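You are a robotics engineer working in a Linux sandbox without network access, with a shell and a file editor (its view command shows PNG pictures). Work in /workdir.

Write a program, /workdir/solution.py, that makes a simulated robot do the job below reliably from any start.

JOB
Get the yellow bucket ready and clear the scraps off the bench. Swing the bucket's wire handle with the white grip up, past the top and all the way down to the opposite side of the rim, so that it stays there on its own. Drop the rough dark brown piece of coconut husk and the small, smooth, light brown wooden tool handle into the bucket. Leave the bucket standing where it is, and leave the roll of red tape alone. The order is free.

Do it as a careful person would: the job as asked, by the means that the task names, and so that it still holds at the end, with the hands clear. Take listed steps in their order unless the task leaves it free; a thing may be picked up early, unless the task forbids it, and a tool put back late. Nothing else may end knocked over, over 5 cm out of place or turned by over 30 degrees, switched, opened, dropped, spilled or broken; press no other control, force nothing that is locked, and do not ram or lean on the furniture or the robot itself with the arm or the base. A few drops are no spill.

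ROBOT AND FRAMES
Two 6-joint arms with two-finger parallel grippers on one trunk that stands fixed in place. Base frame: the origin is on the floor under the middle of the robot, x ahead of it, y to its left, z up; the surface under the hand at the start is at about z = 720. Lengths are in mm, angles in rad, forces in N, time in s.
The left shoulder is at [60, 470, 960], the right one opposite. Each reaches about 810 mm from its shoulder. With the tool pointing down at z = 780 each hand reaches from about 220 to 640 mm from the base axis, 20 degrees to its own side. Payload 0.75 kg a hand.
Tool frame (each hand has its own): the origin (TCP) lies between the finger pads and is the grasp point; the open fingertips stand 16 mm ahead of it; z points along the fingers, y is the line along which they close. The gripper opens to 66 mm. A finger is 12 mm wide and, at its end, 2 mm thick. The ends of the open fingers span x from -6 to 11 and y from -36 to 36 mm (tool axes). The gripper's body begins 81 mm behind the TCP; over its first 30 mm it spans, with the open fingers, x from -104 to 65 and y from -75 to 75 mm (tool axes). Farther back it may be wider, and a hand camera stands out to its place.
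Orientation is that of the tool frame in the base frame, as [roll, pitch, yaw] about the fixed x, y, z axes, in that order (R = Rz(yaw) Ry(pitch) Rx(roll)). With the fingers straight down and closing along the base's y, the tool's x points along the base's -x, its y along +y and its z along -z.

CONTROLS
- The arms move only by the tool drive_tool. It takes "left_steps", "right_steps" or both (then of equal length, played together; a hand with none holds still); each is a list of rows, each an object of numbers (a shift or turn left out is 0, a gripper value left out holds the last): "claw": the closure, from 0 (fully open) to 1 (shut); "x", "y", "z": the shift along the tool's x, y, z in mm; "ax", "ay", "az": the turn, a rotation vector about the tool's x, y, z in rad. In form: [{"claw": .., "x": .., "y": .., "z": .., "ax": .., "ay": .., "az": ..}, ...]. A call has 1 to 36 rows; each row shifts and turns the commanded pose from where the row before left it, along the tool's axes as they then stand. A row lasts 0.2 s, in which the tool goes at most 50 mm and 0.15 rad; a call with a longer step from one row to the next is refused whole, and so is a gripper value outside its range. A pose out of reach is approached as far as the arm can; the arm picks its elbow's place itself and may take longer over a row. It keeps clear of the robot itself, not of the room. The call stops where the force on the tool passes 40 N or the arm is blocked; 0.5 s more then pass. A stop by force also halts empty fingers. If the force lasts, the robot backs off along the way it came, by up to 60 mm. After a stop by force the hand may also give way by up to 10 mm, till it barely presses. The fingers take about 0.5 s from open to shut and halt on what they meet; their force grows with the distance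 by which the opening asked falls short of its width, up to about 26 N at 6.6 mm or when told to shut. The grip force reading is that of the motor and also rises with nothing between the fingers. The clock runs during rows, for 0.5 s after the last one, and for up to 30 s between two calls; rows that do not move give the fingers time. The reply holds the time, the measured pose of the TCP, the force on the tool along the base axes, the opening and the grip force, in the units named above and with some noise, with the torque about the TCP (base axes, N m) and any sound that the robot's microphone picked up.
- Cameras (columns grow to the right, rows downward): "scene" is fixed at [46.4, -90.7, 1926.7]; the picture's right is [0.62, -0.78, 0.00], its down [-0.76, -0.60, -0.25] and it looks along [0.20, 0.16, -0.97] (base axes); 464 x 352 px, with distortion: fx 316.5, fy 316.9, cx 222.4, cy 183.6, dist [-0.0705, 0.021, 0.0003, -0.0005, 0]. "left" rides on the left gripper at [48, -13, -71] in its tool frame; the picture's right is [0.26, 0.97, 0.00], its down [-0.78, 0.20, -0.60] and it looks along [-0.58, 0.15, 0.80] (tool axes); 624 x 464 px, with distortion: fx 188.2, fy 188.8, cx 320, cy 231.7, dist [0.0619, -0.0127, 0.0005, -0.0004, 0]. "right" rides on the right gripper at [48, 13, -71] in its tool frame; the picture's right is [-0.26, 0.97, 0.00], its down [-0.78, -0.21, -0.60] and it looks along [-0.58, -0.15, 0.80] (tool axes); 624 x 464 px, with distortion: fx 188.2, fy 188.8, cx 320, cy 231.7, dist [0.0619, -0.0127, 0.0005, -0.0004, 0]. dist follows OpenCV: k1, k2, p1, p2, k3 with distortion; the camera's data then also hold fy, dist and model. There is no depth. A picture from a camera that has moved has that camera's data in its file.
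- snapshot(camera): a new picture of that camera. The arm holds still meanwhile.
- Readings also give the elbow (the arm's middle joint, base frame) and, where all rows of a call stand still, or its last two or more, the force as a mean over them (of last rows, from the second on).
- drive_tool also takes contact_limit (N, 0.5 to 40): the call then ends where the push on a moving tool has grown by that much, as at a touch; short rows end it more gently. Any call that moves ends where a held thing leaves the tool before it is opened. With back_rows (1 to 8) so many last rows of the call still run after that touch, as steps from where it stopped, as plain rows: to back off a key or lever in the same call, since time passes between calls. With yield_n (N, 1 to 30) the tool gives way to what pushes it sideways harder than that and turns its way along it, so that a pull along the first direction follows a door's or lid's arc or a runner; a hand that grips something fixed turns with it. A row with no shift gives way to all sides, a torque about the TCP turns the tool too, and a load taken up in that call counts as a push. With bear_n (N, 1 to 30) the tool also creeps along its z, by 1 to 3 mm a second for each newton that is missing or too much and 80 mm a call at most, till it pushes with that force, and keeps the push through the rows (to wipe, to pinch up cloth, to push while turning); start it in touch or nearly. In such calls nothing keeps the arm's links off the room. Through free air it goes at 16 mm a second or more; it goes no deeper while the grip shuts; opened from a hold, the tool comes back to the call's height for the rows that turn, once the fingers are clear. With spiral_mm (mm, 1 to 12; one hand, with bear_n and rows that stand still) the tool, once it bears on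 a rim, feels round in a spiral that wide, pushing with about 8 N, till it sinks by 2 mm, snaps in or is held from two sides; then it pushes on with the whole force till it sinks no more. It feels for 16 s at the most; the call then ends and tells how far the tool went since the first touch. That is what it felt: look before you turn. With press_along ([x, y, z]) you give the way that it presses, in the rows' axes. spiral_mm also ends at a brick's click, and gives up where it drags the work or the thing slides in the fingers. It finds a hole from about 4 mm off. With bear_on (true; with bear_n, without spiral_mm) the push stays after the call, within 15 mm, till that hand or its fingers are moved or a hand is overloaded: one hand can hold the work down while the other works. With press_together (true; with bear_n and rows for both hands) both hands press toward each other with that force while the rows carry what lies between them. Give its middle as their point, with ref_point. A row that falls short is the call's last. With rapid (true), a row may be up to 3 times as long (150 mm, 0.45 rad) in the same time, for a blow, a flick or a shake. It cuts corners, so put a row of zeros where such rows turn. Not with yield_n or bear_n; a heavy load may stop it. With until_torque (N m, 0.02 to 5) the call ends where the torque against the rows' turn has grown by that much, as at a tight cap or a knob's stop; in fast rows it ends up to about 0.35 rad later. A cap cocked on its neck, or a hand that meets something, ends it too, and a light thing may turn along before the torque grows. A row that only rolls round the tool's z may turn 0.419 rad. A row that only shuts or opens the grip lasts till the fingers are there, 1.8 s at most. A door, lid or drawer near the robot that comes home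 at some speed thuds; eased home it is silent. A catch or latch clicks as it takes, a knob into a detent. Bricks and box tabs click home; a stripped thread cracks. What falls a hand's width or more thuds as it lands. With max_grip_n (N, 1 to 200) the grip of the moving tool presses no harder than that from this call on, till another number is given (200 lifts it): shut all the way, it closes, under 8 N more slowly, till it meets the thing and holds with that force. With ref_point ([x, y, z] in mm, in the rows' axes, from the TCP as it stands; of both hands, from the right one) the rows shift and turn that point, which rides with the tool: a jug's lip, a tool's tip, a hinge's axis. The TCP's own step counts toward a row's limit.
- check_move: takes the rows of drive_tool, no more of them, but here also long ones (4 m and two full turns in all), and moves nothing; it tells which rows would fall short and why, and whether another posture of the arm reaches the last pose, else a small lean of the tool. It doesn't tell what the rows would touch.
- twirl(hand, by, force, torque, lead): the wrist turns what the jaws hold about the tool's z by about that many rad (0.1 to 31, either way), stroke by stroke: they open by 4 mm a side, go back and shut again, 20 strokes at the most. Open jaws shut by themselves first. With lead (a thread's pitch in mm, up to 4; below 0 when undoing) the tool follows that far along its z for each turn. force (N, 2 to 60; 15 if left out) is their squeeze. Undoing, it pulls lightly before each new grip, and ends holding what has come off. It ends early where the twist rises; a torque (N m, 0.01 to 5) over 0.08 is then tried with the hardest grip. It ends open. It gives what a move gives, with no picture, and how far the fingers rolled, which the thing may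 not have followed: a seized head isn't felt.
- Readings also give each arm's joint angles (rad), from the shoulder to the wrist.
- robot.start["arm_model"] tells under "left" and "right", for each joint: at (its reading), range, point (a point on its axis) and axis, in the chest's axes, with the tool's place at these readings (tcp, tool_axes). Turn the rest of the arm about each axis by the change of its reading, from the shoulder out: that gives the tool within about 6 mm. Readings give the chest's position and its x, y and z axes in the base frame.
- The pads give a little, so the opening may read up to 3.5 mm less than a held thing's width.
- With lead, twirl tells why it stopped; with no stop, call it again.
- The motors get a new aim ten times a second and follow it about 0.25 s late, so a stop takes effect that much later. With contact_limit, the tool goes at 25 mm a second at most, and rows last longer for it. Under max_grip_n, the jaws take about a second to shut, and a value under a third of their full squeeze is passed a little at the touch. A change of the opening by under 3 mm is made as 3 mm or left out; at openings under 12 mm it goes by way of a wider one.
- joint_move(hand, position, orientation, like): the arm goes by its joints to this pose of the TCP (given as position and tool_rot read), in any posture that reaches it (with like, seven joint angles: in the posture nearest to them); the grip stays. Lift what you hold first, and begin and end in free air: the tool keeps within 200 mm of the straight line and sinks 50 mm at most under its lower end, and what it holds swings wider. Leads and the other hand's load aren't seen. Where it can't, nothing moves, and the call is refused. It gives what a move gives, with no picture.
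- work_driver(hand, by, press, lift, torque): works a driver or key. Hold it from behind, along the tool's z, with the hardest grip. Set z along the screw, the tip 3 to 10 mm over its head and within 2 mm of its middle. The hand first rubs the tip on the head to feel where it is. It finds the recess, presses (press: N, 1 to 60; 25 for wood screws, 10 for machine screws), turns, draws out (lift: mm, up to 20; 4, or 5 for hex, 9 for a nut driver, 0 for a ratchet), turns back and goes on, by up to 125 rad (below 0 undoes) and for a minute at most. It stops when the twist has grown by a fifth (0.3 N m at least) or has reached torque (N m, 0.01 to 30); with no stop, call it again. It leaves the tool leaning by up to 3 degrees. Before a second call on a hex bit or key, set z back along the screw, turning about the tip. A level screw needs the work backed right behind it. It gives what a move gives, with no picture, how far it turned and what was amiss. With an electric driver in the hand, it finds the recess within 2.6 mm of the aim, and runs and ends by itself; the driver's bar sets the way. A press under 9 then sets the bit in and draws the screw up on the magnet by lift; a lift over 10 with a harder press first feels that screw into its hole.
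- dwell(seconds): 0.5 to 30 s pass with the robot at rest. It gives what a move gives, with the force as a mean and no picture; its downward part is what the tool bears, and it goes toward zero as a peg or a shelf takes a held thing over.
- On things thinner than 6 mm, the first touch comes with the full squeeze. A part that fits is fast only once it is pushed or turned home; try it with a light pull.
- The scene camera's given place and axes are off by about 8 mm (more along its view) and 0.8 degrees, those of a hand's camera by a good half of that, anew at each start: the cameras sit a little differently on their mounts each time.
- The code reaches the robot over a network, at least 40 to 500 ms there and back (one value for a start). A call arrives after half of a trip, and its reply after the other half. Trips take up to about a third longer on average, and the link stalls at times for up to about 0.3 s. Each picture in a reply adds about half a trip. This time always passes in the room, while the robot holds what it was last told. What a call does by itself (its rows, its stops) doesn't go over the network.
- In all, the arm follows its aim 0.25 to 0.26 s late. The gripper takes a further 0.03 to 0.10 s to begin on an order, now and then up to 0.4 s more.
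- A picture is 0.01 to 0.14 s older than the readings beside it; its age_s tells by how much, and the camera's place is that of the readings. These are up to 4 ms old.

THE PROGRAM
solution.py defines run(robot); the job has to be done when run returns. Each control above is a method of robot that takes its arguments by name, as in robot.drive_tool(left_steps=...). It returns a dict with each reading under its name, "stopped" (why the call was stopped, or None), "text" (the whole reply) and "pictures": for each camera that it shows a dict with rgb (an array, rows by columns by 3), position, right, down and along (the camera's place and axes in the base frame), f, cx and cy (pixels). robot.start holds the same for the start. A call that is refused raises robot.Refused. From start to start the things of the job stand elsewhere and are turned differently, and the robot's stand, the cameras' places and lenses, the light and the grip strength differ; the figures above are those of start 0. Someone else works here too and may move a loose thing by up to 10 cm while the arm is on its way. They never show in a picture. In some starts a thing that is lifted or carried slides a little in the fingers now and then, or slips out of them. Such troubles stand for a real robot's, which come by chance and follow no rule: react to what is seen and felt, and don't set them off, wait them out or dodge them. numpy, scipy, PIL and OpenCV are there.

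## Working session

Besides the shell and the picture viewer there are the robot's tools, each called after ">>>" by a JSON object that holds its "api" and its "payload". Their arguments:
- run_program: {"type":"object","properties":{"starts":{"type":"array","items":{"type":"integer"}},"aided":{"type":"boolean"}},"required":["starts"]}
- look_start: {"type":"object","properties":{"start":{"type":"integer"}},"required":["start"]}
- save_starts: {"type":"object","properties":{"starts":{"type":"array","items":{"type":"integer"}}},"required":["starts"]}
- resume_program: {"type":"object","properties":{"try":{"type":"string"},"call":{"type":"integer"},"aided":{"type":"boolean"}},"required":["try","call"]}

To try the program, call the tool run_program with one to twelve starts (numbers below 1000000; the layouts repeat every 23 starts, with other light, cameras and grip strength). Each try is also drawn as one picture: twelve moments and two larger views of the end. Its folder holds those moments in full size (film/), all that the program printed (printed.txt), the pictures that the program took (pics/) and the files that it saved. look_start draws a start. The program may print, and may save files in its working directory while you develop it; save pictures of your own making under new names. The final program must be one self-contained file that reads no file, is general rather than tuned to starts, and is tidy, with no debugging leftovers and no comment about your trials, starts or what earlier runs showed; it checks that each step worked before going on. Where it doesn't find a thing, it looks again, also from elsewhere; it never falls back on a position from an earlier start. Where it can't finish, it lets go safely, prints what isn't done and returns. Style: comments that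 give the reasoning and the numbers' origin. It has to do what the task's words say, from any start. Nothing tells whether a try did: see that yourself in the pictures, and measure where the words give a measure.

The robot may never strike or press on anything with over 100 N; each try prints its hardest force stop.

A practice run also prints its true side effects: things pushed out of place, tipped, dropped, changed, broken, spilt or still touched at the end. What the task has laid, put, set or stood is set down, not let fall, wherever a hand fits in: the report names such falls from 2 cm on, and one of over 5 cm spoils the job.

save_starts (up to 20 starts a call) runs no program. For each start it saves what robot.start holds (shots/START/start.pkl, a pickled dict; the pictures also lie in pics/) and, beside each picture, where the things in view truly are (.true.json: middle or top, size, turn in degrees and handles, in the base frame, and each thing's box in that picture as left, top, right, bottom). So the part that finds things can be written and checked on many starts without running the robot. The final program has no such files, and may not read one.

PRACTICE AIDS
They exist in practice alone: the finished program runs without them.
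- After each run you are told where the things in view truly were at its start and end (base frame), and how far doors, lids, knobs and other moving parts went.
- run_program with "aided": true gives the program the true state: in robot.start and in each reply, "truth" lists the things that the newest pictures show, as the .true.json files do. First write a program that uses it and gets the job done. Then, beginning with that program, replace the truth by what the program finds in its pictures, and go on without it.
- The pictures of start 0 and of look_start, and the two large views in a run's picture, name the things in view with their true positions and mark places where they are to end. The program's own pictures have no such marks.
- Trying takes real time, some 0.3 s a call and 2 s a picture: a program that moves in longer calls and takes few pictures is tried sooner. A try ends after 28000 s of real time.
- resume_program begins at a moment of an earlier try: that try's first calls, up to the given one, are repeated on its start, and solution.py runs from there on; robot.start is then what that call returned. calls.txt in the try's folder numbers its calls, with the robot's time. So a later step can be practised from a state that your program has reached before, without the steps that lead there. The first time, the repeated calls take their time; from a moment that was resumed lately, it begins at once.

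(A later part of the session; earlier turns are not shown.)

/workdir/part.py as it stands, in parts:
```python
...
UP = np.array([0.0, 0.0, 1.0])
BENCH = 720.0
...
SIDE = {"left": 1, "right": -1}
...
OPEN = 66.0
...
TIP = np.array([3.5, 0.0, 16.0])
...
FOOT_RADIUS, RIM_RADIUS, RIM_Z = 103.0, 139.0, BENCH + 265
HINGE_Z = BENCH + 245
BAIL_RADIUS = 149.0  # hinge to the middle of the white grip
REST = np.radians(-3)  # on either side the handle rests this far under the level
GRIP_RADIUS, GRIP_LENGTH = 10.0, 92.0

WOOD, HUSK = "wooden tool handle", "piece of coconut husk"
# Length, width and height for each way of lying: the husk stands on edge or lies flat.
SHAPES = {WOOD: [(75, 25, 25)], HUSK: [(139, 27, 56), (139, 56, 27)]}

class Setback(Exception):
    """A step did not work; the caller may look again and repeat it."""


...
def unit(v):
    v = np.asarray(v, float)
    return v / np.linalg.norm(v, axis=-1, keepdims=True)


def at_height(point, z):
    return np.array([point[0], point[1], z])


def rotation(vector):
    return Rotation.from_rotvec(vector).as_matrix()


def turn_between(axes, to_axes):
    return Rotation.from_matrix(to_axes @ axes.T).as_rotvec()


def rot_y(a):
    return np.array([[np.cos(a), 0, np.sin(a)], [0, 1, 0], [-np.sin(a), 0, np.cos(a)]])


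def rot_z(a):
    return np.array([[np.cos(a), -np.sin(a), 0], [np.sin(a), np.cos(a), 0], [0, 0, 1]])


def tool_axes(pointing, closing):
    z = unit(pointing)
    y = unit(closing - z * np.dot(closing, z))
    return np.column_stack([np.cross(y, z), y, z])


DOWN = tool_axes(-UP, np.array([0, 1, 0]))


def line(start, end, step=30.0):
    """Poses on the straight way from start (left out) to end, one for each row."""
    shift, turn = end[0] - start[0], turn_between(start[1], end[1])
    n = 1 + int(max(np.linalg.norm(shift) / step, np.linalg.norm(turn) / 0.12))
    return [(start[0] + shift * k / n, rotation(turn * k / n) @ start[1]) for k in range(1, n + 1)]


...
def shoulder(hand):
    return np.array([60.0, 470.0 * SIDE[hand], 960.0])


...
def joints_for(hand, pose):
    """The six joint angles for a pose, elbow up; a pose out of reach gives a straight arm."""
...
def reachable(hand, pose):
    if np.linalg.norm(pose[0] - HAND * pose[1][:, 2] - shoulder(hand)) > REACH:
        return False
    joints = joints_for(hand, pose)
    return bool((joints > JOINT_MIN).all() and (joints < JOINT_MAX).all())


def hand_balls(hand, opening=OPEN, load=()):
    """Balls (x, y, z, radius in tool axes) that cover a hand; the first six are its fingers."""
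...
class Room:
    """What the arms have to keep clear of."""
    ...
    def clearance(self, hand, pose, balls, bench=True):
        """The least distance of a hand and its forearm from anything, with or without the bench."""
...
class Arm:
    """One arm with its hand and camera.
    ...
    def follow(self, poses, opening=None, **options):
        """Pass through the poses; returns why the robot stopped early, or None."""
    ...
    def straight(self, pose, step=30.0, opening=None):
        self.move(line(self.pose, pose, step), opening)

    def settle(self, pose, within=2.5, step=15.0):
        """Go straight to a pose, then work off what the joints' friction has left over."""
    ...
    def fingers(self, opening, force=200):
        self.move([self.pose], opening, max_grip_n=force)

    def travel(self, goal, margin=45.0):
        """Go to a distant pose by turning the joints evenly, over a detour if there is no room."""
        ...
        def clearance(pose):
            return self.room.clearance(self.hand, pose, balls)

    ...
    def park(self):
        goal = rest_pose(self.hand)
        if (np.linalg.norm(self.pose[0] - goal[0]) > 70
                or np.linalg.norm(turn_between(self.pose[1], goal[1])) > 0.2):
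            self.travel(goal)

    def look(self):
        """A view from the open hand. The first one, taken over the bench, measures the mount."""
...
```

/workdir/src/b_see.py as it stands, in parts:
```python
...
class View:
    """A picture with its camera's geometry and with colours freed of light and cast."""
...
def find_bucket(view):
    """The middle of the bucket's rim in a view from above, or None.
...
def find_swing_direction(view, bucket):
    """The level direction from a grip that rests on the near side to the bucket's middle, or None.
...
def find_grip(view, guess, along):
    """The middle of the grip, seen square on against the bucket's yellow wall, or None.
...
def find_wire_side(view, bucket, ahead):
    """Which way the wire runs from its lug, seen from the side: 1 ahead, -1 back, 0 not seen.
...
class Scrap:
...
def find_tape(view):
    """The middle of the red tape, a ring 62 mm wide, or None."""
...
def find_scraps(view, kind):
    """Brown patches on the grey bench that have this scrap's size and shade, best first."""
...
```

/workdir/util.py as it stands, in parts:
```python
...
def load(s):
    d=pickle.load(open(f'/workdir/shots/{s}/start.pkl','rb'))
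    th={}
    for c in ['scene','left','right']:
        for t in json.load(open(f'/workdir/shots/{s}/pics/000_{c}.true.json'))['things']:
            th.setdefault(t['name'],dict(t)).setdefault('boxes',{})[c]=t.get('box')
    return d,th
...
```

View /workdir/pics/z.png

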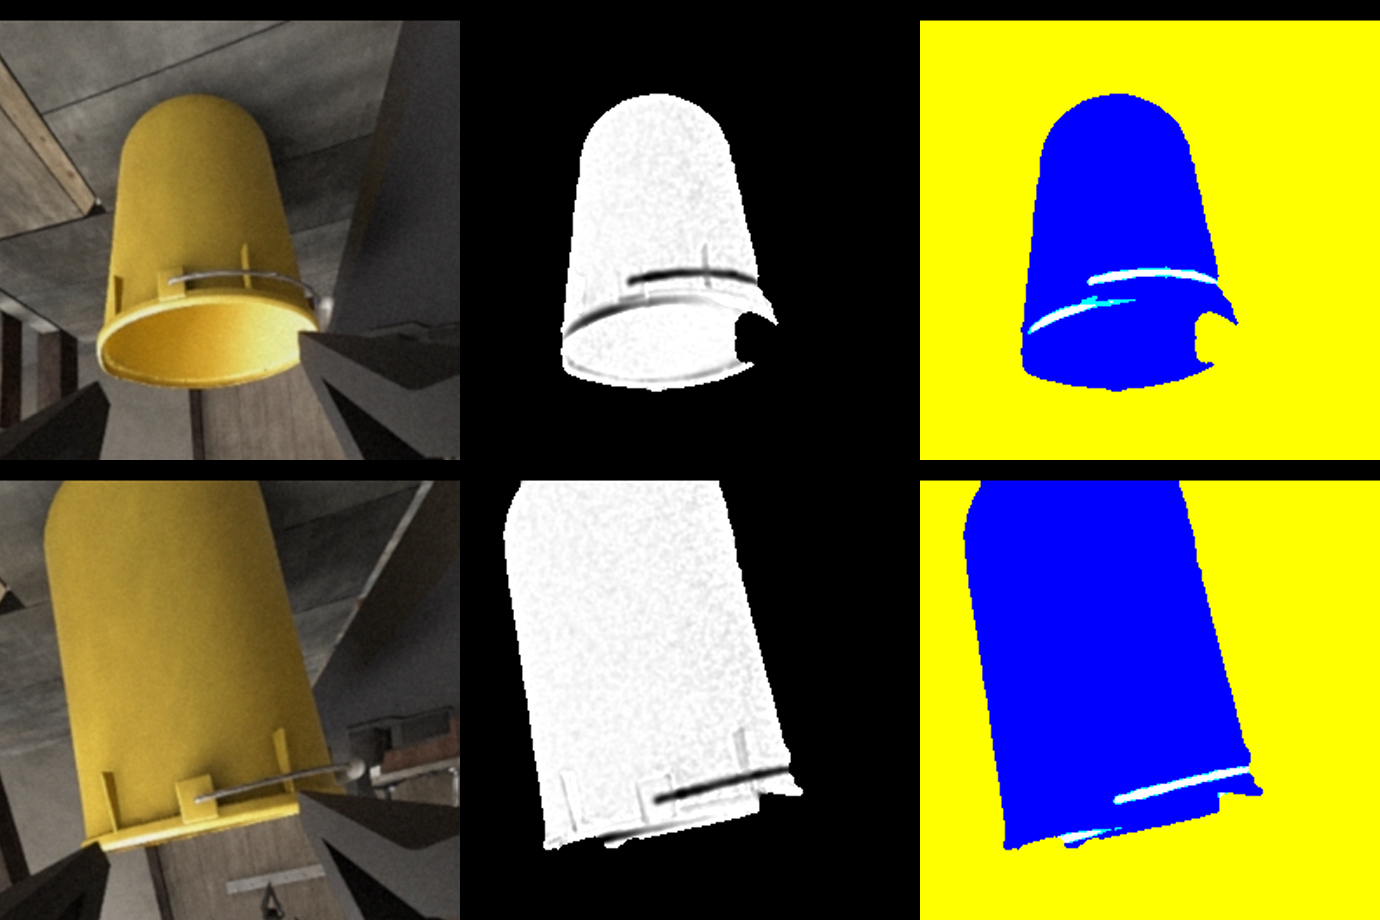

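```bash
cd /workdir && cat > src/d_job.py <<'E'
# ---------------------------------------------------------------- planning

class Swing:
    """The poses of a hand whose jaws lie round the grip. Angles here are in degrees."""

    def __init__(self, hand, bucket, ahead):
        self.hand, self.ahead = hand, ahead
        self.hinge = at_height(bucket, HINGE_Z)
        self.across = -SIDE[hand] * np.cross(UP, ahead)  # along the hinge, away from the arm

    def outward(self, angle):
        return -np.cos(np.radians(angle)) * self.ahead + np.sin(np.radians(angle)) * UP

    def grip(self, angle):
        return self.hinge + BAIL_RADIUS * self.outward(angle)

    def pose(self, angle, tilt, depth, lead=0.0, skew=0.0, aside=-18.0):
        """The pose for the handle at this angle, with the fingers pointing down by tilt.

        Their ends reach past the grip's axis by depth, and their middle runs ahead of it by lead.
        They cross the grip aside from its middle, since a rib of the bucket stands behind that.
        """
        onward = self.outward(tilt + 90)
        pointing = np.tan(np.radians(skew)) * self.across - self.outward(tilt)
        axes = tool_axes(pointing, SIDE[self.hand] * onward)
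        ends = self.grip(angle) + aside * self.across + depth * pointing + lead * onward
        return ends - axes @ TIP, axes

    def pose_in_reach(self, angle, tilt, depth):
        """The same, with the wrist leaning toward the shoulder no more than the reach demands."""
        leans = sorted(product(range(0, 57, 2), range(0, 41, 2)),
                       key=lambda lean: lean[0]**2 + 5 * lean[1]**2)
        for skew, less in leans:
            pose = self.pose(angle, tilt - less, depth, skew=skew)
            if reachable(self.hand, pose):
                return pose
        return None


@dataclass
class Grasp:
    hand: str
    pose: tuple
    opening: float

    def backed(self, by):
        return self.pose[0] - by * self.pose[1][:, 2], self.pose[1]


def plan_grasp(room, scrap, like=None):
    """The most upright grasp across a scrap that leaves room; with like, one close to that one."""
    _, width, height = scrap.size
    best, best_cost = None, np.inf
    hands = [like.hand] if like else SIDE
    for roll, pitch, opening, hand, sign in product(
            (0, 10, -10, 20, -20, 30, -30, 40, -40), (0, 12, -12, 24, -24, 36, -36, 48, -48),
            (OPEN, min(OPEN, width + 22)), hands, (1, -1)):
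        closing = sign * np.cross(UP, scrap.along)
        axes = (rotation(np.radians(roll) * scrap.along) @ rotation(np.radians(pitch) * closing)
                @ tool_axes(-UP, closing))
        # The lower finger ends just over the bench, or 40 mm under the top of a tall scrap.
        level = BENCH + max(2, height - 40) + opening / 2 * abs(axes[2, 1])
        ends = scrap.centre + axes[:, 2] * (level - scrap.centre[2]) / axes[2, 2]
        grasp = Grasp(hand, (ends - axes @ TIP, axes), opening)
        # Costs are weighed against millimetres of room. A roll lifts one finger, so it costs most.
        cost = 0.1 * abs(pitch) + 0.5 * abs(roll) + 0.2 * (OPEN - opening)
        cost += 0.02 * np.linalg.norm(ends - shoulder(hand))
        cost += (12 * np.linalg.norm(turn_between(like.pose[1], axes)) if like
                 else np.linalg.norm(turn_between(DOWN, axes)))
        way = [grasp.backed(by) for by in (0, *HOVER)]
        if cost >= best_cost or not all(reachable(hand, pose) for pose in way):
            continue
        balls = hand_balls(hand, opening)
        gap = min(room.clearance(hand, grasp.pose, balls[6:]),
                  *(room.clearance(hand, pose, balls, bench=False) for pose in way))
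        cost += max(0, 35 - gap)
        if gap > 3 and cost < best_cost:
            best, best_cost = grasp, cost
    if best is None:
        raise Setback("no hand has room to take it")
    return best


def plan_drop(room, arm):
    """A pose over the bucket and one as deep inside it as the loaded hand fits."""
    balls = hand_balls(arm.hand, OPEN, arm.load)
    away = unit(at_height(room.bucket - shoulder(arm.hand), 0))
    best, best_cost = None, np.inf
    for lean, twist, short in product((0, 10, 20, 30), range(0, 360, 30), (0, 20, 40)):
        axes = rotation(np.radians(lean) * np.cross(away, UP)) @ rot_z(np.radians(twist)) @ DOWN
        # The hand goes in along its fingers, on a line aimed at the bucket's middle or just short.
        aim = at_height(room.bucket, BENCH + 120) - short * away
        way = []
        for z in np.arange(RIM_Z + 95, BENCH + 60, -20):
            pose = aim + axes[:, 2] * (z - aim[2]) / axes[2, 2], axes
            if not reachable(arm.hand, pose) or room.clearance(arm.hand, pose, balls) < 22:
                break
            way.append(pose)
        if way and way[-1][0][2] < RIM_Z - 40:
            cost = way[-1][0][2] + 15 * np.linalg.norm(turn_between(arm.pose[1], axes))
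            if cost < best_cost:
                best, best_cost = (way[0], way[-1]), cost
    if best is None:
        raise Setback("the hand doesn't reach into the bucket")
    return best


# ---------------------------------------------------------------- the job

class Job:
    def __init__(self, robot):
        self.robot = robot
        self.room = Room()
        self.arms = {hand: Arm(robot, hand, self.room) for hand in SIDE}
        self.scene_shift = np.zeros(3)  # brings the scene camera into line with the hands
        self.ahead = None

    def overview(self):
        """A scene picture with both arms out of the way; it updates the bucket and the tape."""
        for arm in self.arms.values():
            arm.park()
        view = View(self.robot.snapshot(camera="scene")["pictures"]["scene"])
        view.eye += self.scene_shift
        bucket, tape = find_bucket(view), find_tape(view)
        if bucket is None:
            raise Setback("the bucket is not in sight")
        self.room.bucket = bucket
        if tape is not None:
            self.room.tape = tape
        return view

    def ready(self, hand):
        """The arm, with its camera's mount measured against the plain bench."""
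        arm = self.arms[hand]
        if arm.mount is None:
            arm.travel((np.array([330, 380 * SIDE[hand], 950]), CAMERA_DOWN))
            tape = find_tape(arm.look())
            if self.room.tape is None:
                self.room.tape = tape
        return arm

    # The handle

    def aim_at_grip(self, arm, swing):
        """Look at the grip from near and nearer, and move the hinge to where that puts it."""
        first_guess = swing.hinge
        for aside in (25, 55, -5):
            arm.travel(swing.pose(REST, HOOK_TILT, -110, lead=13, aside=aside))
            grip = find_grip(arm.look(), swing.grip(REST), swing.across)
            if grip is not None:
                break
        for depth in (-65, -40):
            if grip is None:
                break
            swing.hinge = swing.hinge + grip - swing.grip(REST)
            arm.settle(swing.pose(REST, HOOK_TILT, depth, lead=13, aside=25), within=5)
            grip = find_grip(arm.look(), swing.grip(REST), swing.across)
        if grip is None:
            raise Setback("the hand's camera doesn't find the grip")
        swing.hinge = swing.hinge + grip - swing.grip(REST)
        self.room.bucket = at_height(swing.hinge, RIM_Z)
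        self.scene_shift += at_height(swing.hinge - first_guess, 0)

    def swing_handle(self):
        view = self.overview()
        self.ahead = find_swing_direction(view, self.room.bucket)
        if self.ahead is None:
            raise Setback("the grip is not in sight")
        arm = self.ready("right" if self.room.bucket[1] < 0 else "left")
        swing = Swing(arm.hand, self.room.bucket, self.ahead)
        self.aim_at_grip(arm, swing)

        on_finger = OPEN / 2 - GRIP_RADIUS
        arm.settle(swing.pose(REST, HOOK_TILT, -25, lead=on_finger - 10))
        arm.settle(swing.pose(REST, HOOK_TILT, 5, lead=on_finger - 10), within=2, step=6)
        for angle, depth in ((5, 5), (15, 1), (24, 4), (34, 9), (42, DEPTH)):
            arm.settle(swing.pose(angle, max(HOOK_TILT, angle - 12), depth, lead=on_finger), step=6)
        arm.fingers(0, force=4)
        if not GRIP_RADIUS < arm.gap < 3 * GRIP_RADIUS:
            raise Setback("the grip is not between the fingers")
        arm.fingers(2 * GRIP_RADIUS + 9)
        for angle in range(60, 161, 10):
            pose = swing.pose_in_reach(angle, min(angle - 10, 95), DEPTH)
            if pose is None:
                break
            arm.settle(pose, within=4, step=8)
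        arm.fingers(OPEN, force=4)
        arm.straight((arm.pose[0] - 40 * arm.pose[1][:, 2] + 50 * UP, arm.pose[1]))
        arm.travel((at_height(self.room.bucket - 320 * swing.across, RIM_Z + 90),
                    tool_axes(swing.across - 0.8 * UP, SIDE[arm.hand] * self.ahead)))
        return find_wire_side(arm.look(), self.room.bucket, self.ahead) == 1

    # The scraps

    def search(self, kind):
        found = find_scraps(self.overview(), kind)
        return found[0] if found else None

    def pick(self, kind, scrap):
        grasp = plan_grasp(self.room, scrap)
        arm = self.ready(grasp.hand)
        height = HOVER[1]
        for _ in range(6):
            arm.travel(grasp.backed(height))
            arm.settle(grasp.backed(height), within=5)
            near = [s for s in find_scraps(arm.look(), kind)
                    if np.linalg.norm(s.centre - scrap.centre) < 150]
            if not near:
                raise Setback(f"the {kind} is not under the hand")
            scrap = near[0]
            grasp = plan_grasp(self.room, scrap, like=grasp)
            aimed = (np.linalg.norm(grasp.backed(height)[0] - arm.pose[0]) < height / 3
                     and np.linalg.norm(turn_between(grasp.pose[1], arm.pose[1])) < 0.25)
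            if aimed and height == HOVER[0]:
                break
            height = HOVER[0] if aimed else HOVER[1]
        else:
            raise Setback(f"the views of the {kind} don't agree")
        arm.settle(grasp.backed(HOVER[0] - 8))
        low = scrap.size[2] < 40
        arm.follow(line(arm.pose, grasp.backed(-10 if low else 0), 5), grasp.opening, contact_limit=12)
        arm.fingers(0)
        if arm.gap < 10:
            raise Setback(f"the fingers missed the {kind}")
        length, width, height = scrap.size
        arm.load = [(*(scrap.centre + s * scrap.along - grasp.pose[0]) @ grasp.pose[1],
                     max(width, height) / 2) for s in np.linspace(-0.35, 0.35, 3) * length]
        arm.straight(grasp.backed(HOVER[1]), step=15)
        return arm

    def drop(self, arm):
        over, inside = plan_drop(self.room, arm)
        arm.travel(over)
        arm.settle(over, within=5)
        arm.settle(inside, within=8, step=20)
        if arm.gap < 10:
            raise Setback("it slipped out")
        arm.fingers(OPEN)
        arm.load = ()
        arm.look()
        arm.settle(line(inside, over, 60)[0], within=8)
        arm.look()
        arm.settle(over, within=8, step=25)
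        arm.look()

    def clear(self, kind):
        scrap = self.search(kind)
        if scrap is None:
            raise Setback(f"the {kind} is not in sight")
        self.drop(self.pick(kind, scrap))
        return True

    def let_go(self):
        for arm in self.arms.values():
            arm.fingers(OPEN)
            arm.load = ()
            arm.park()


def run(robot):
    job = Job(robot)
    for step in (job.swing_handle, lambda: job.clear(HUSK), lambda: job.clear(WOOD)):
        try:
            print(step())
        except Setback as setback:
            print("SETBACK", setback)
        job.let_go()
E
python - <<'E'
s=open('src/a_head.py').read()
s=s.replace('REST = np.radians(-3)  # on either side the handle rests this far under the level','REST = -3  # degrees: on either side the handle rests this far under the level')
s=s.replace('GRIP_RADIUS, GRIP_LENGTH = 10.0, 92.0\n','''GRIP_RADIUS, GRIP_LENGTH = 10.0, 92.0
HOOK_TILT = 12  # degrees: nearly level fingers get under the grip, and the hand clears the plate
DEPTH = 17.0  # how far the fingers reach past the grip's axis in the swing: twice the arm's error
''')
s=s.replace('\n\nclass Setback','HOVER = (55.0, 120.0)  # the hand stops this far from a grasp to look\n\n\nclass Setback',1).replace('\n\nHOVER','\nHOVER')
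s=s.replace('DOWN = tool_axes(-UP, np.array([0, 1, 0]))\n','DOWN = tool_axes(-UP, np.array([0, 1, 0]))\nCAMERA_DOWN = rot_y(np.radians(30)) @ DOWN  # the camera looks about that much across the fingers\n')
open('src/a_head.py','w').write(s)
E
cat > src/z_dev.py <<'E'


# ---- dev tail
import pickle as _pk, sys as _sys, time as _time
np.set_printoptions(precision=1, suppress=True, linewidth=200)
_run = run
_LOG = []
def _who():
    f = _sys._getframe(2); out = []
    while f and f.f_code.co_name != 'run':
        if f.f_code.co_name not in ('follow', 'move', 'straight', '<lambda>', 'w'): out.append(f.f_code.co_name)
        f = f.f_back
    return '<'.join(out[:2])
class _Spy:
    def __init__(s, r): s.r = r; s.start = r.start; s.Refused = r.Refused; s.n = 0; s.aided = 'truth' in r.start
    def drive_tool(s, **k):
        r = s.r.drive_tool(**k); s.n += 1
        h = 'left' if 'left_steps' in k else 'right'
        goal = _sys._getframe(1).f_locals['last']
        p = np.array(r[h + '_position']); R = Rotation.from_euler('xyz', r[h + '_tool_rot']).as_matrix()
        print(f"  #{s.n} t{r['t']:.0f} {h[0]} {_who()} n{len(k[h+'_steps'])}", p, 'err', p - goal[0], round(np.degrees(np.linalg.norm(turn_between(R, goal[1]))), 1), 'F', r[h + '_ft_force'], 'gap', r[h + '_finger_gap'], r['stopped'] or '', [l for l in r['text'].split('\n') if 'sound' in l.lower() or 'heard' in l.lower()] or '')
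        return r
    def snapshot(s, **k):
        r = s.r.snapshot(**k); s.n += 1
        print(f"  #{s.n} snap {k['camera']}", [(t['name'][-8:], t.get('now'), t['centre']) for t in r.get('truth', [])] or '')
        return r
    def __getattr__(s, n):
        s.n += 1
        return getattr(s.r, n)
def _wrap(name):
    f = globals()[name]
    def w(*a, **k):
        t0 = _time.process_time(); out = f(*a, **k)
        show = out[0] if name == 'measure_mount' else out
        if name == 'plan_grasp': show = (out.hand, out.pose[0], (out.pose[1][:, 2] * 10), (out.pose[1][:, 1] * 10), out.opening)
        if name == 'plan_drop': show = (out[0][0], out[1][0], out[1][1][:, 2] * 10)
        print(' >', name, ' '.join(str(show).replace('array', '').replace('np.float64', '').split()), f'{_time.process_time()-t0:.1f}s')
        if isinstance(a[0], View): _LOG.append((name, a[0].pic, a[0].eye.copy(), np.packbits(a[0].blind), [x for x in a[1:] if not isinstance(x, Scrap)]))
        return out
    globals()[name] = w
for _n in [n for n in list(globals()) if n.startswith(('find_', 'plan_', 'measure_', 'sees_'))]: _wrap(_n)
_init = View.__init__
def _i(s, p): _init(s, p); s.pic = p
View.__init__ = _i
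def run(robot):
    try: _run(_Spy(robot))
    finally: _pk.dump(_LOG, open('log.pkl', 'wb'))
E
cat > mk.sh <<'E'
cd /workdir; cat src/a_head.py src/b_see.py src/c_arm.py src/d_job.py > part.py
if [ "$1" = final ]; then cp part.py solution.py; else cat part.py src/z_dev.py > solution.py; fi
E
sh mk.sh; cat > t4.py <<'E'
from util import *
from part import *
import time
np.set_printoptions(precision=2,suppress=True,linewidth=200)
for b in [(392,-38),(392,13),(442,-38),(442,63),(442,0)]:
    h='right' if b[1]<0 else 'left'; sw=Swing(h,np.array([*b,985.]),np.array([1.,0,0]))
    print(b,[reachable(h,sw.pose(REST,HOOK_TILT,-110,lead=13,aside=a)) for a in (25,55,-5)],joints_for(h,sw.pose(REST,HOOK_TILT,-110,lead=13,aside=25)))
    o=[]
    for a in range(60,161,10):
        p=sw.pose_in_reach(a,min(a-10,95),DEPTH); z=p[1][:,2]
        cam=p[0]+p[1]@[52,-14*SIDE[h],-78]
        u=np.linspace(-1.57,1.57,200); wire=sw.hinge+np.outer(np.minimum(155*np.cos(u),149),sw.outward(a))+np.outer(148*np.sin(u),sw.across)
        o.append(f"{a}:t{np.degrees(np.arctan2(-z[2],z[0])):.0f},s{np.degrees(np.arcsin(abs(z[1]))):.0f},c{np.linalg.norm(wire-cam,axis=1).min():.0f}")
    print(*o)
class A: pass
for s in range(23):
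    d,th=load(s); room=Room(); room.bucket=at_height(th['bucket']['centre'],RIM_Z); room.tape=room.bucket+[-120,-400,0]
    for kind,n in((WOOD,'loose wooden handle'),(HUSK,'piece of coconut husk')):
        if kind==WOOD and s>5: continue
        y=np.radians(th[n]['yaw']); sc=Scrap(np.array(th[n]['centre']),np.array([np.cos(y),np.sin(y),0]),SHAPES[kind][0],1,True)
        t0=time.time(); g=plan_grasp(room,sc); t1=time.time()
        a=A(); a.hand=g.hand; a.pose=g.pose; a.load=[(*(sc.centre + k * sc.along - g.pose[0]) @ g.pose[1],max(sc.size[1:]) / 2) for k in np.linspace(-0.35, 0.35, 3) * sc.size[0]]
        try: o,i=plan_drop(room,a); r=(i[0]-room.bucket,i[1][:,2])
        except Setback as e: r=e
        print(s,kind[:5],g.hand,g.pose[1][:,2],g.pose[1][:,1],g.opening,round(room.clearance(g.hand,g.pose,hand_balls(g.hand,g.opening),False)),r,f'{t1-t0:.1f} {time.time()-t1:.1f}')
E
python t4.py
```

```text
(392, -38) [True, True, True] [ 1.85  0.58  1.48 -1.25  1.71  0.54]
60:t50,s0,c82 70:t60,s0,c82 80:t70,s0,c82 90:t78,s12,c76 100:t86,s24,c66 110:t89,s30,c59 120:t89,s34,c53 130:t87,s36,c49 140:t87,s38,c44 150:t83,s34,c45 160:t87,s38,c38
(392, 13) [True, True, True] [-1.84  0.65  1.34  1.27  1.72 -0.48]
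60:t50,s0,c82 70:t60,s0,c82 80:t68,s6,c79 90:t76,s16,c73 100:t88,s30,c60 110:t93,s38,c50 120:t87,s38,c48 130:t91,s44,c38 140:t87,s44,c35 150:t85,s44,c32 160:t81,s38,c36
(442, -38) [True, True, True] [ 1.75  0.54  1.54 -1.3   1.62  0.54]
60:t50,s0,c82 70:t60,s0,c82 80:t68,s8,c78 90:t78,s22,c68 100:t84,s34,c55 110:t87,s42,c44 120:t85,s46,c36 130:t85,s52,c24 140:t83,s54,c18 150:t81,s56,c14 160:t75,s48,c20
(442, 63) [True, True, True] [-1.76  0.48  1.66  1.29  1.61 -0.59]
60:t50,s0,c82 70:t60,s0,c82 80:t70,s2,c81 90:t76,s14,c74 100:t84,s28,c62 110:t87,s38,c49 120:t91,s46,c37 130:t85,s46,c34 140:t85,s50,c25 150:t83,s50,c22 160:t81,s48,c22
(442, 0) [True, True, True] [-1.74  0.66  1.33  1.31  1.63 -0.45]
60:t50,s0,c82 70:t58,s4,c80 80:t66,s16,c73 90:t74,s28,c62 100:t86,s44,c42 110:t91,s54,c25 120:t85,s56,c18 130:t75,s52,c21 140:t73,s56,c14 150:t69,s54,c15 160:t67,s52,c16
0 woode left [ 0.   -0.41 -0.91] [-1. -0. -0.] 66.0 41 the hand doesn't reach into the bucket 0.1 0.1
0 piece right [-0.53  0.02 -0.85] [ 0.81  0.31 -0.5 ] 66.0 36 the hand doesn't reach into the bucket 0.2 0.1
1 woode left [ 0.   -0.41 -0.91] [-1. -0. -0.] 66.0 41 (array([   2.07,   -2.85, -165.  ]), array([ 0.1 , -0.14, -0.98])) 0.1 0.1
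1 piece right [-0.11  0.17 -0.98] [0.84 0.54 0.  ] 66.0 68 the hand doesn't reach into the bucket 0.1 0.1
2 woode left [ 0.   -0.41 -0.91] [-1. -0. -0.] 66.0 41 (array([   2.07,   -2.85, -165.  ]), array([ 0.1 , -0.14, -0.98])) 0.1 0.1
2 piece right [ 0.  0. -1.] [0.99 0.16 0.  ] 66.0 59 the hand doesn't reach into the bucket 0.1 0.1
3 woode left [ 0.   -0.41 -0.91] [-1. -0. -0.] 66.0 41 (array([   2.07,   -2.85, -165.  ]), array([ 0.1 , -0.14, -0.98])) 0.1 0.1
3 piece right [ 0.  0. -1.] [0.91 0.41 0.  ] 66.0 33 the hand doesn't reach into the bucket 0.1 0.1
4 woode left [ 0.   -0.41 -0.91] [-1. -0. -0.] 66.0 41 (array([   2.41,   -2.57, -165.  ]), array([ 0.12, -0.13, -0.98])) 0.1 0.1
4 piece right [ 0.  0. -1.] [0.16 0.99 0.  ] 66.0 97 the hand doesn't reach into the bucket 0.1 0.0
5 woode left [ 0.   -0.41 -0.91] [-1. -0. -0.] 66.0 42 the hand doesn't reach into the bucket 0.1 0.1
5 piece right [ 0.  0. -1.] [0.8 0.6 0. ] 66.0 55 the hand doesn't reach into the bucket 0.1 0.1
6 piece right [ 0.05  0.26 -0.96] [-0.65  0.74  0.17] 66.0 46 the hand doesn't reach into the bucket 0.1 0.1
7 piece right [ 0.  0. -1.] [-0.12  0.99  0.  ] 66.0 81 (array([   2.15,    2.8 , -165.  ]), array([ 0.11,  0.14, -0.98])) 0.1 0.1
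8 piece right [ 0.  0. -1.] [-0.03  1.    0.  ] 66.0 99 the hand doesn't reach into the bucket 0.1 0.1
9 piece right [ 0.1   0.25 -0.96] [-0.46  0.87  0.17] 66.0 59 the hand doesn't reach into the bucket 0.1 0.1
10 piece right [-0.09  0.15 -0.98] [-0.49  0.85  0.17] 66.0 46 the hand doesn't reach into the bucket 0.1 0.1
11 piece right [ 0.  0. -1.] [-0.99  0.12  0.  ] 66.0 63 the hand doesn't reach into the bucket 0.1 0.1
12 piece right [-0.06  0.16 -0.98] [-0.35  0.92  0.17] 66.0 54 (array([   2.15,    2.8 , -165.  ]), array([ 0.11,  0.14, -0.98])) 0.1 0.1
13 piece right [ 0.59  0.03 -0.81] [-0.05  1.   -0.  ] 66.0 35 the hand doesn't reach into the bucket 0.1 0.1
14 piece right [-0.01  0.34 -0.94] [-0.02  0.94  0.34] 66.0 35 the hand doesn't reach into the bucket 0.1 0.0
15 piece right [-0.5   0.17 -0.85] [ 0.86  0.06 -0.5 ] 66.0 39 (array([   2.15,    2.8 , -165.  ]), array([ 0.11,  0.14, -0.98])) 0.2 0.1
16 piece right [ 0.  0. -1.] [-0.16  0.99  0.  ] 66.0 86 the hand doesn't reach into the bucket 0.1 0.1
17 piece right [ 0.  0. -1.] [-0.45  0.89  0.  ] 66.0 70 (array([   2.15,    2.8 , -165.  ]), array([ 0.11,  0.14, -0.98])) 0.1 0.1
18 piece right [ 0.16  0.13 -0.98] [-0.64  0.77 -0.  ] 66.0 62 (array([   2.15,    2.8 , -165.  ]), array([ 0.11,  0.14, -0.98])) 0.1 0.1
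19 piece right [ 0.  0. -1.] [-0.99  0.16  0.  ] 66.0 88 (array([   2.15,    2.8 , -165.  ]), array([ 0.11,  0.14, -0.98])) 0.1 0.1
20 piece right [-0.32  0.24 -0.91] [0.6 0.8 0. ] 66.0 55 the hand doesn't reach into the bucket 0.1 0.0
21 piece right [-0.41 -0.01 -0.91] [-0.03  1.   -0.  ] 66.0 42 (array([   2.15,    2.8 , -165.  ]), array([ 0.11,  0.14, -0.98])) 0.1 0.1
22 piece right [ 0.  0. -1.] [ 1.   -0.09  0.  ] 66.0 76 the hand doesn't reach into the bucket 0.1 0.1
```

```bash
cd /workdir && python - <<'E'
s=open('src/d_job.py').read()
a=s.index('def plan_drop'); b=s.index('# ---------------------------------------------------------------- the job')
s=s[:a]+'''def plan_drop(room, arm):
    """Poses from over the bucket to as deep inside it as the loaded hand fits.

    High up, the hand has to lean toward its shoulder to reach; it straightens as it sinks.
    """
    balls = hand_balls(arm.hand, OPEN, arm.load)
    away = unit(at_height(room.bucket - shoulder(arm.hand), 0))

    def way_in(twist):
        way, last = [], (30, 20)
        for z in RIM_Z + np.array([100, 40, -20, -70, -110, -145, -175]):
            options = []
            for lean, short in product(range(0, 51, 10), range(-40, 41, 20)):
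                axes = rotation(np.radians(lean) * np.cross(away, UP)) @ rot_z(twist) @ DOWN
                pose = at_height(room.bucket, z) - short * away, axes
                gap = room.clearance(arm.hand, pose, balls) if reachable(arm.hand, pose) else 0
                if gap > 22:  # twice what the hand may be off
                    change = np.hypot(2 * (lean - last[0]), short - last[1])
                    options.append((change / 6 - min(gap, 40), (lean, short), pose))
            if not options:
                break
            _, last, pose = min(options, key=lambda option: option[0])
            way.append(pose)
        return way

    ways = [way for way in map(way_in, np.radians(range(0, 360, 40))) if len(way) >= 3]
    if not ways:
        raise Setback("the hand doesn't reach into the bucket")
    return min(ways, key=lambda w: np.linalg.norm(turn_between(arm.pose[1], w[0][1])) - len(w))


'''+s[b:]
s=s.replace("0.5 * abs(roll) +","roll**2 / 40 +").replace("cost += max(0, 35 - gap)\n","cost += max(0, 35 - gap)**2 / 25\n")
s=s.replace('''    def pose_in_reach(self, angle, tilt, depth):''','''    def pose_in_reach(self, angle, tilt, depth, lead):''').replace("product(range(0, 57, 2), range(0, 41, 2))","product(range(51), range(41))").replace("5 * lean[1]**2","4 * lean[1]**2").replace("self.pose(angle, tilt - less, depth, skew=skew)","self.pose(angle, tilt - less, depth, lead, skew)")
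s=s.replace("arm.fingers(2 * GRIP_RADIUS + 9)","arm.fingers(2 * GRIP_RADIUS + 18)").replace("min(angle - 10, 95), DEPTH)","min(angle - 10, 95), DEPTH, np.interp(angle, [80, 110], [9, -9]))")
a=s.index('        over, inside = plan_drop'); b=s.index('    def clear')
s=s[:a]+'''        way = plan_drop(self.room, arm)
        arm.travel(way[0])
        for pose in way:
            arm.straight(pose, step=20)
        if arm.gap < 10:
            raise Setback("it slipped out")
        arm.fingers(OPEN)
        arm.load = ()
        for pose in way[-2::-1]:
            arm.straight(pose, step=20)
            if 900 < pose[0][2] < 1040:
                find_tape(arm.look())

'''+s[b:]
open('src/d_job.py','w').write(s)
s=open('t4.py').read()
s=s.replace("min(a-10,95),DEPTH)","min(a-10,95),DEPTH,np.interp(a,[80,110],[9,-9]))").replace("o,i=plan_drop(room,a); r=(i[0]-room.bucket,i[1][:,2])","r=[(round(np.linalg.norm((i[0]-room.bucket)[:2])),round(np.degrees(np.arccos(-i[1][2,2])))) for i in plan_drop(room,a)]")
open('t4.py','w').write(s)
E
sh mk.sh; python t4.py
```

```text
(392, -38) [True, True, True] [ 1.85  0.58  1.48 -1.25  1.71  0.54]
60:t50,s0,c81 70:t60,s0,c81 80:t70,s2,c80 90:t77,s11,c76 100:t85,s21,c69 110:t90,s28,c64 120:t89,s31,c59 130:t88,s33,c54 140:t87,s34,c49 150:t86,s34,c46 160:t83,s30,c47
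(392, 13) [True, True, True] [-1.84  0.65  1.34  1.27  1.72 -0.48]
60:t50,s0,c81 70:t60,s0,c81 80:t68,s7,c78 90:t76,s17,c72 100:t84,s26,c64 110:t88,s32,c59 120:t86,s34,c54 130:t86,s37,c48 140:t85,s38,c43 150:t85,s39,c38 160:t85,s39,c34
(442, -38) [True, True, True] [ 1.75  0.54  1.54 -1.3   1.62  0.54]
60:t50,s0,c81 70:t60,s0,c81 80:t68,s9,c77 90:t75,s20,c69 100:t82,s31,c59 110:t88,s40,c49 120:t84,s42,c43 130:t82,s44,c36 140:t83,s49,c25 150:t80,s48,c22 160:t78,s46,c20
(442, 63) [True, True, True] [-1.76  0.48  1.66  1.29  1.61 -0.59]
60:t50,s0,c81 70:t60,s0,c81 80:t69,s3,c80 90:t76,s15,c73 100:t85,s28,c63 110:t87,s34,c56 120:t86,s38,c49 130:t82,s38,c45 140:t81,s40,c39 150:t81,s42,c32 160:t80,s41,c29
(442, 0) [True, True, True] [-1.74  0.66  1.33  1.31  1.63 -0.45]
60:t50,s0,c81 70:t59,s6,c78 80:t68,s19,c69 90:t73,s28,c61 100:t80,s38,c50 110:t86,s47,c39 120:t82,s50,c30 130:t77,s50,c25 140:t73,s49,c21 150:t71,s49,c16 160:t70,s49,c12
0 woode left [ 0.   -0.41 -0.91] [-1. -0. -0.] 66.0 41 [(40, 30), (40, 30), (0, 30), (20, 30), (20, 30), (20, 10)] 0.1 0.2
0 piece right [-0.39  0.07 -0.92] [ 0.88  0.34 -0.34] 49 29 [(20, 30), (20, 30), (0, 20), (0, 10), (0, 10), (0, 20)] 0.2 0.2
1 woode left [ 0.   -0.41 -0.91] [-1. -0. -0.] 66.0 41 [(20, 30), (20, 30), (20, 10), (0, 0), (40, 10), (40, 10)] 0.1 0.2
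1 piece right [-0.11  0.17 -0.98] [0.84 0.54 0.  ] 66.0 68 [(20, 30), (20, 30), (0, 20), (0, 20), (0, 20), (20, 20)] 0.1 0.2
2 woode left [ 0.   -0.41 -0.91] [-1. -0. -0.] 66.0 41 [(20, 30), (20, 30), (20, 10), (0, 0), (40, 10), (40, 10)] 0.1 0.2
2 piece right [ 0.  0. -1.] [0.99 0.16 0.  ] 66.0 59 [(20, 30), (20, 30), (0, 20), (0, 20), (0, 20), (0, 10)] 0.1 0.2
3 woode left [ 0.   -0.41 -0.91] [-1. -0. -0.] 66.0 41 [(20, 30), (20, 30), (20, 10), (0, 0), (40, 10), (40, 10)] 0.1 0.2
3 piece right [ 0.  0. -1.] [0.91 0.41 0.  ] 66.0 33 [(20, 30), (20, 30), (0, 20), (0, 20), (0, 20), (0, 10)] 0.1 0.2
4 woode left [ 0.   -0.41 -0.91] [-1. -0. -0.] 66.0 41 [(20, 30), (20, 30), (20, 10), (0, 0), (20, 0), (20, 0)] 0.1 0.3
4 piece right [ 0.  0. -1.] [0.16 0.99 0.  ] 66.0 97 [(20, 40), (20, 40), (20, 40), (20, 30), (20, 30)] 0.1 0.1
5 woode left [ 0.   -0.41 -0.91] [-1. -0. -0.] 66.0 42 [(40, 30), (40, 30), (0, 30), (20, 30), (20, 30), (20, 10)] 0.1 0.1
5 piece right [ 0.  0. -1.] [0.8 0.6 0. ] 66.0 55 [(20, 30), (20, 30), (0, 20), (0, 10), (0, 10), (0, 20)] 0.1 0.2
6 piece right [ 0.05  0.26 -0.96] [-0.65  0.74  0.17] 66.0 46 [(20, 30), (20, 30), (0, 20), (0, 20), (0, 20), (0, 10)] 0.1 0.2
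7 piece right [ 0.  0. -1.] [-0.12  0.99  0.  ] 66.0 81 [(20, 30), (20, 30), (0, 20), (0, 20), (0, 20), (0, 20), (0, 10)] 0.1 0.2
8 piece right [ 0.  0. -1.] [-0.03  1.    0.  ] 66.0 99 [(20, 30), (20, 30), (0, 20), (0, 20), (0, 20), (0, 10)] 0.1 0.2
9 piece right [-0.08  0.15 -0.98] [-0.46  0.87  0.17] 66.0 45 [(20, 30), (20, 30), (0, 20), (0, 20), (0, 20), (0, 10)] 0.1 0.2
10 piece right [-0.09  0.15 -0.98] [-0.49  0.85  0.17] 66.0 46 [(20, 30), (20, 30), (0, 20), (0, 20), (0, 20), (0, 10)] 0.1 0.2
11 piece right [ 0.  0. -1.] [-0.99  0.12  0.  ] 66.0 63 [(20, 30), (20, 30), (0, 20), (0, 10), (0, 10), (0, 10)] 0.1 0.2
12 piece right [-0.06  0.16 -0.98] [-0.35  0.92  0.17] 66.0 54 [(20, 30), (20, 30), (0, 20), (0, 20), (0, 20), (0, 20), (0, 10)] 0.1 0.2
13 piece right [ 0.59  0.03 -0.81] [-0.05  1.   -0.  ] 66.0 35 [(20, 30), (20, 30), (0, 20), (0, 10), (0, 10), (0, 20)] 0.1 0.3
14 piece right [-0.01  0.34 -0.94] [-0.02  0.94  0.34] 66.0 35 [(20, 40), (20, 40), (20, 40), (20, 30), (20, 30)] 0.1 0.1
15 piece right [-0.34 -0.02 -0.94] [ 0.94  0.07 -0.34] 49 31 [(20, 30), (20, 30), (0, 20), (0, 20), (0, 20), (0, 20), (0, 10)] 0.2 0.2
16 piece right [ 0.  0. -1.] [-0.16  0.99  0.  ] 66.0 86 [(20, 30), (20, 30), (0, 20), (0, 20), (0, 20), (0, 10)] 0.1 0.2
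17 piece right [ 0.  0. -1.] [-0.45  0.89  0.  ] 66.0 70 [(20, 30), (20, 30), (0, 20), (0, 20), (0, 20), (0, 20), (0, 10)] 0.1 0.4
18 piece right [ 0.16  0.13 -0.98] [-0.64  0.77 -0.  ] 66.0 62 [(20, 30), (20, 30), (0, 20), (0, 20), (0, 20), (0, 20), (0, 10)] 0.1 0.3
19 piece right [ 0.  0. -1.] [-0.99  0.16  0.  ] 66.0 88 [(20, 30), (20, 30), (0, 20), (0, 10), (0, 10), (0, 10), (0, 10)] 0.1 0.3
20 piece right [-0.17  0.13 -0.98] [0.6 0.8 0. ] 66.0 46 [(20, 40), (20, 40), (40, 50), (40, 40), (20, 30)] 0.1 0.1
21 piece right [-0.41 -0.01 -0.91] [-0.03  1.   -0.  ] 66.0 42 [(20, 30), (20, 30), (0, 20), (0, 20), (20, 20), (20, 20), (0, 10)] 0.1 0.3
22 piece right [ 0.  0. -1.] [ 1.   -0.09  0.  ] 66.0 76 [(20, 30), (20, 30), (0, 20), (0, 20), (0, 20), (0, 10)] 0.1 0.2
```

>>> {"api": "run_program", "payload": {"starts": [1], "aided": true}}

```text
start 1: the program ran to its end; ended at 131 s after 95 calls; force stops 0; side effects: none; picture: runs/006_start1/film.png
truly, at the start (base frame, mm): bucket handle middle [260.0, 12.0, 958.0], turned to 93.0 degrees (shut 93.0, open -93.0); piece of coconut husk middle [308.0, -209.0, 748.0], turned 123.0 degrees; bucket middle [392.0, 13.0, 852.0], turned -90.0 degrees; loose wooden handle middle [342.0, 195.0, 732.0], turned -90.0 degrees; insulating tape middle [272.0, -387.0, 729.0], turned -90.0 degrees
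truly, at the end (base frame, mm): bucket handle middle [260.0, 13.0, 958.0], turned to 93.0 degrees (shut 93.0, open -93.0); piece of coconut husk middle [434.0, 3.0, 737.0], turned -126.0 degrees; bucket middle [392.0, 13.0, 852.0], turned -90.0 degrees; loose wooden handle middle [319.0, -31.0, 736.0], turned -58.0 degrees; insulating tape middle [272.0, -387.0, 729.0], turned -90.0 degrees
truly, parts that move: bucket handle turns from 93 (shut) to -93 (open) degrees: 93 at the start, 93 to 93 on the way, 93 at the end; tape drawer slides from 0 (shut) to 260 (open) mm: 0 at the start, 0 to 0 on the way, 0 at the end
0.7] 0.2 F [-14.8, 20.9, -4.2] gap 23.3  
  #79 t112 l drop<clear n3 [389.6   2.5 874. ] err [-0.2  2.1 -1. ] 0.2 F [-15.9, 23.2, -1.9] gap 23.3  
  #80 t113 l drop<clear n2 [391.2  -2.4 845. ] err [ 1.4 -2.8  5. ] 0.5 F [1.5, -0.8, 3.9] gap 23.3  
  #81 t114 l fingers<drop n1 [390.5  -1.6 841.1] err [-0.7  0.8 -3.9] 0.4 F [-7.6, 13.2, 1.0] gap 65.6  ['heard: thud']
  #82 t115 l drop<clear n2 [386.5   4.4 851. ] err [ -3.3   4.  -24. ] 2.3 F [-1.7, 2.2, -7.8] gap 65.6  
  #83 t116 l drop<clear n4 [382.1  11.8 919.6] err [ 3.8 -4.9  4.6] 0.7 F [16.9, -24.6, 1.3] gap 65.6  
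  #84 t117 l look<drop n1 [381.9  12.  919.4] err [-0.2  0.2 -0.2] 0.1 F [12.6, -18.8, -0.7] gap 65.6  
  #85 snap left [('t handle', 93.0, [260.0, 13.0, 958.0]), ('nut husk', None, [434.0, 3.0, 737.0]), ('bucket', None, [392.0, 13.0, 852.0]), ('n handle', None, [319.0, -31.0, 736.0]), ('e drawer', 0.0, [303.0, 81.0, 606.0]), ('er strip', None, [586.0, -285.0, 743.0]), ('ing tape', None, [272.0, -387.0, 729.0])]
 > find_tape None 0.0s
  #86 t119 l drop<clear n3 [366.9  32.2 969.3] err [ 0.1 -0.9  4.3] 0.2 F [12.4, -19.9, 2.8] gap 65.6  
  #87 t120 l look<drop n1 [366.5  32.5 968.6] err [-0.4  0.3 -0.7] 0.0 F [12.9, -20.7, 2.1] gap 65.6  
  #88 snap left [('t handle', 93.0, [260.0, 13.0, 958.0]), ('nut husk', None, [434.0, 3.0, 737.0]), ('bucket', None, [392.0, 13.0, 852.0]), ('n handle', None, [319.0, -31.0, 736.0]), ('e drawer', 0.0, [303.0, 81.0, 606.0]), ('ing tape', None, [272.0, -387.0, 729.0]), ('er strip', None, [586.0, -285.0, 743.0])]
 > find_tape None 0.0s
  #89 t121 l drop<clear n3 [ 367.6   30.9 1027. ] err [ 0.8 -2.2  2. ] 0.3 F [10.3, -16.1, 4.5] gap 65.6  
  #90 t122 l look<drop n1 [ 367.5   31.1 1026.6] err [-0.1  0.2 -0.4] 0.1 F [8.6, -12.3, 1.5] gap 65.6  
  #91 snap left [('t handle', 93.0, [260.0, 13.0, 958.0]), ('nut husk', None, [434.0, 3.0, 737.0]), ('bucket', None, [392.0, 13.0, 852.0]), ('n handle', None, [319.0, -31.0, 736.0]), ('e drawer', 0.0, [303.0, 81.0, 606.0]), ('ing tape', None, [272.0, -387.0, 729.0])]
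 > find_tape None 0.0s
  #92 t123 l drop<clear n3 [ 366.9   32.1 1082.6] err [ 0.1 -1.  -2.4] 0.1 F [-1.9, 1.2, -6.8] gap 65.6  
True
  #93 t124 l fingers<let_go n1 [ 366.8   32.5 1082.4] err [-0.1  0.4 -0.2] 0.2 F [-1.0, 0.4, -7.0] gap 65.6  
  #94 t130 l travel<park n29 [ 301.7  471.4 1157.5] err [ 1.7  1.4 17.5] 3.0 F [9.8, -1.8, 7.9] gap 65.6  
  #95 t131 r fingers<let_go n1 [ 303.9 -473.4 1156.3] err [-0.6 -0.5 -0.1] 0.1 F [4.5, -0.5, 5.7] gap 65.8
```

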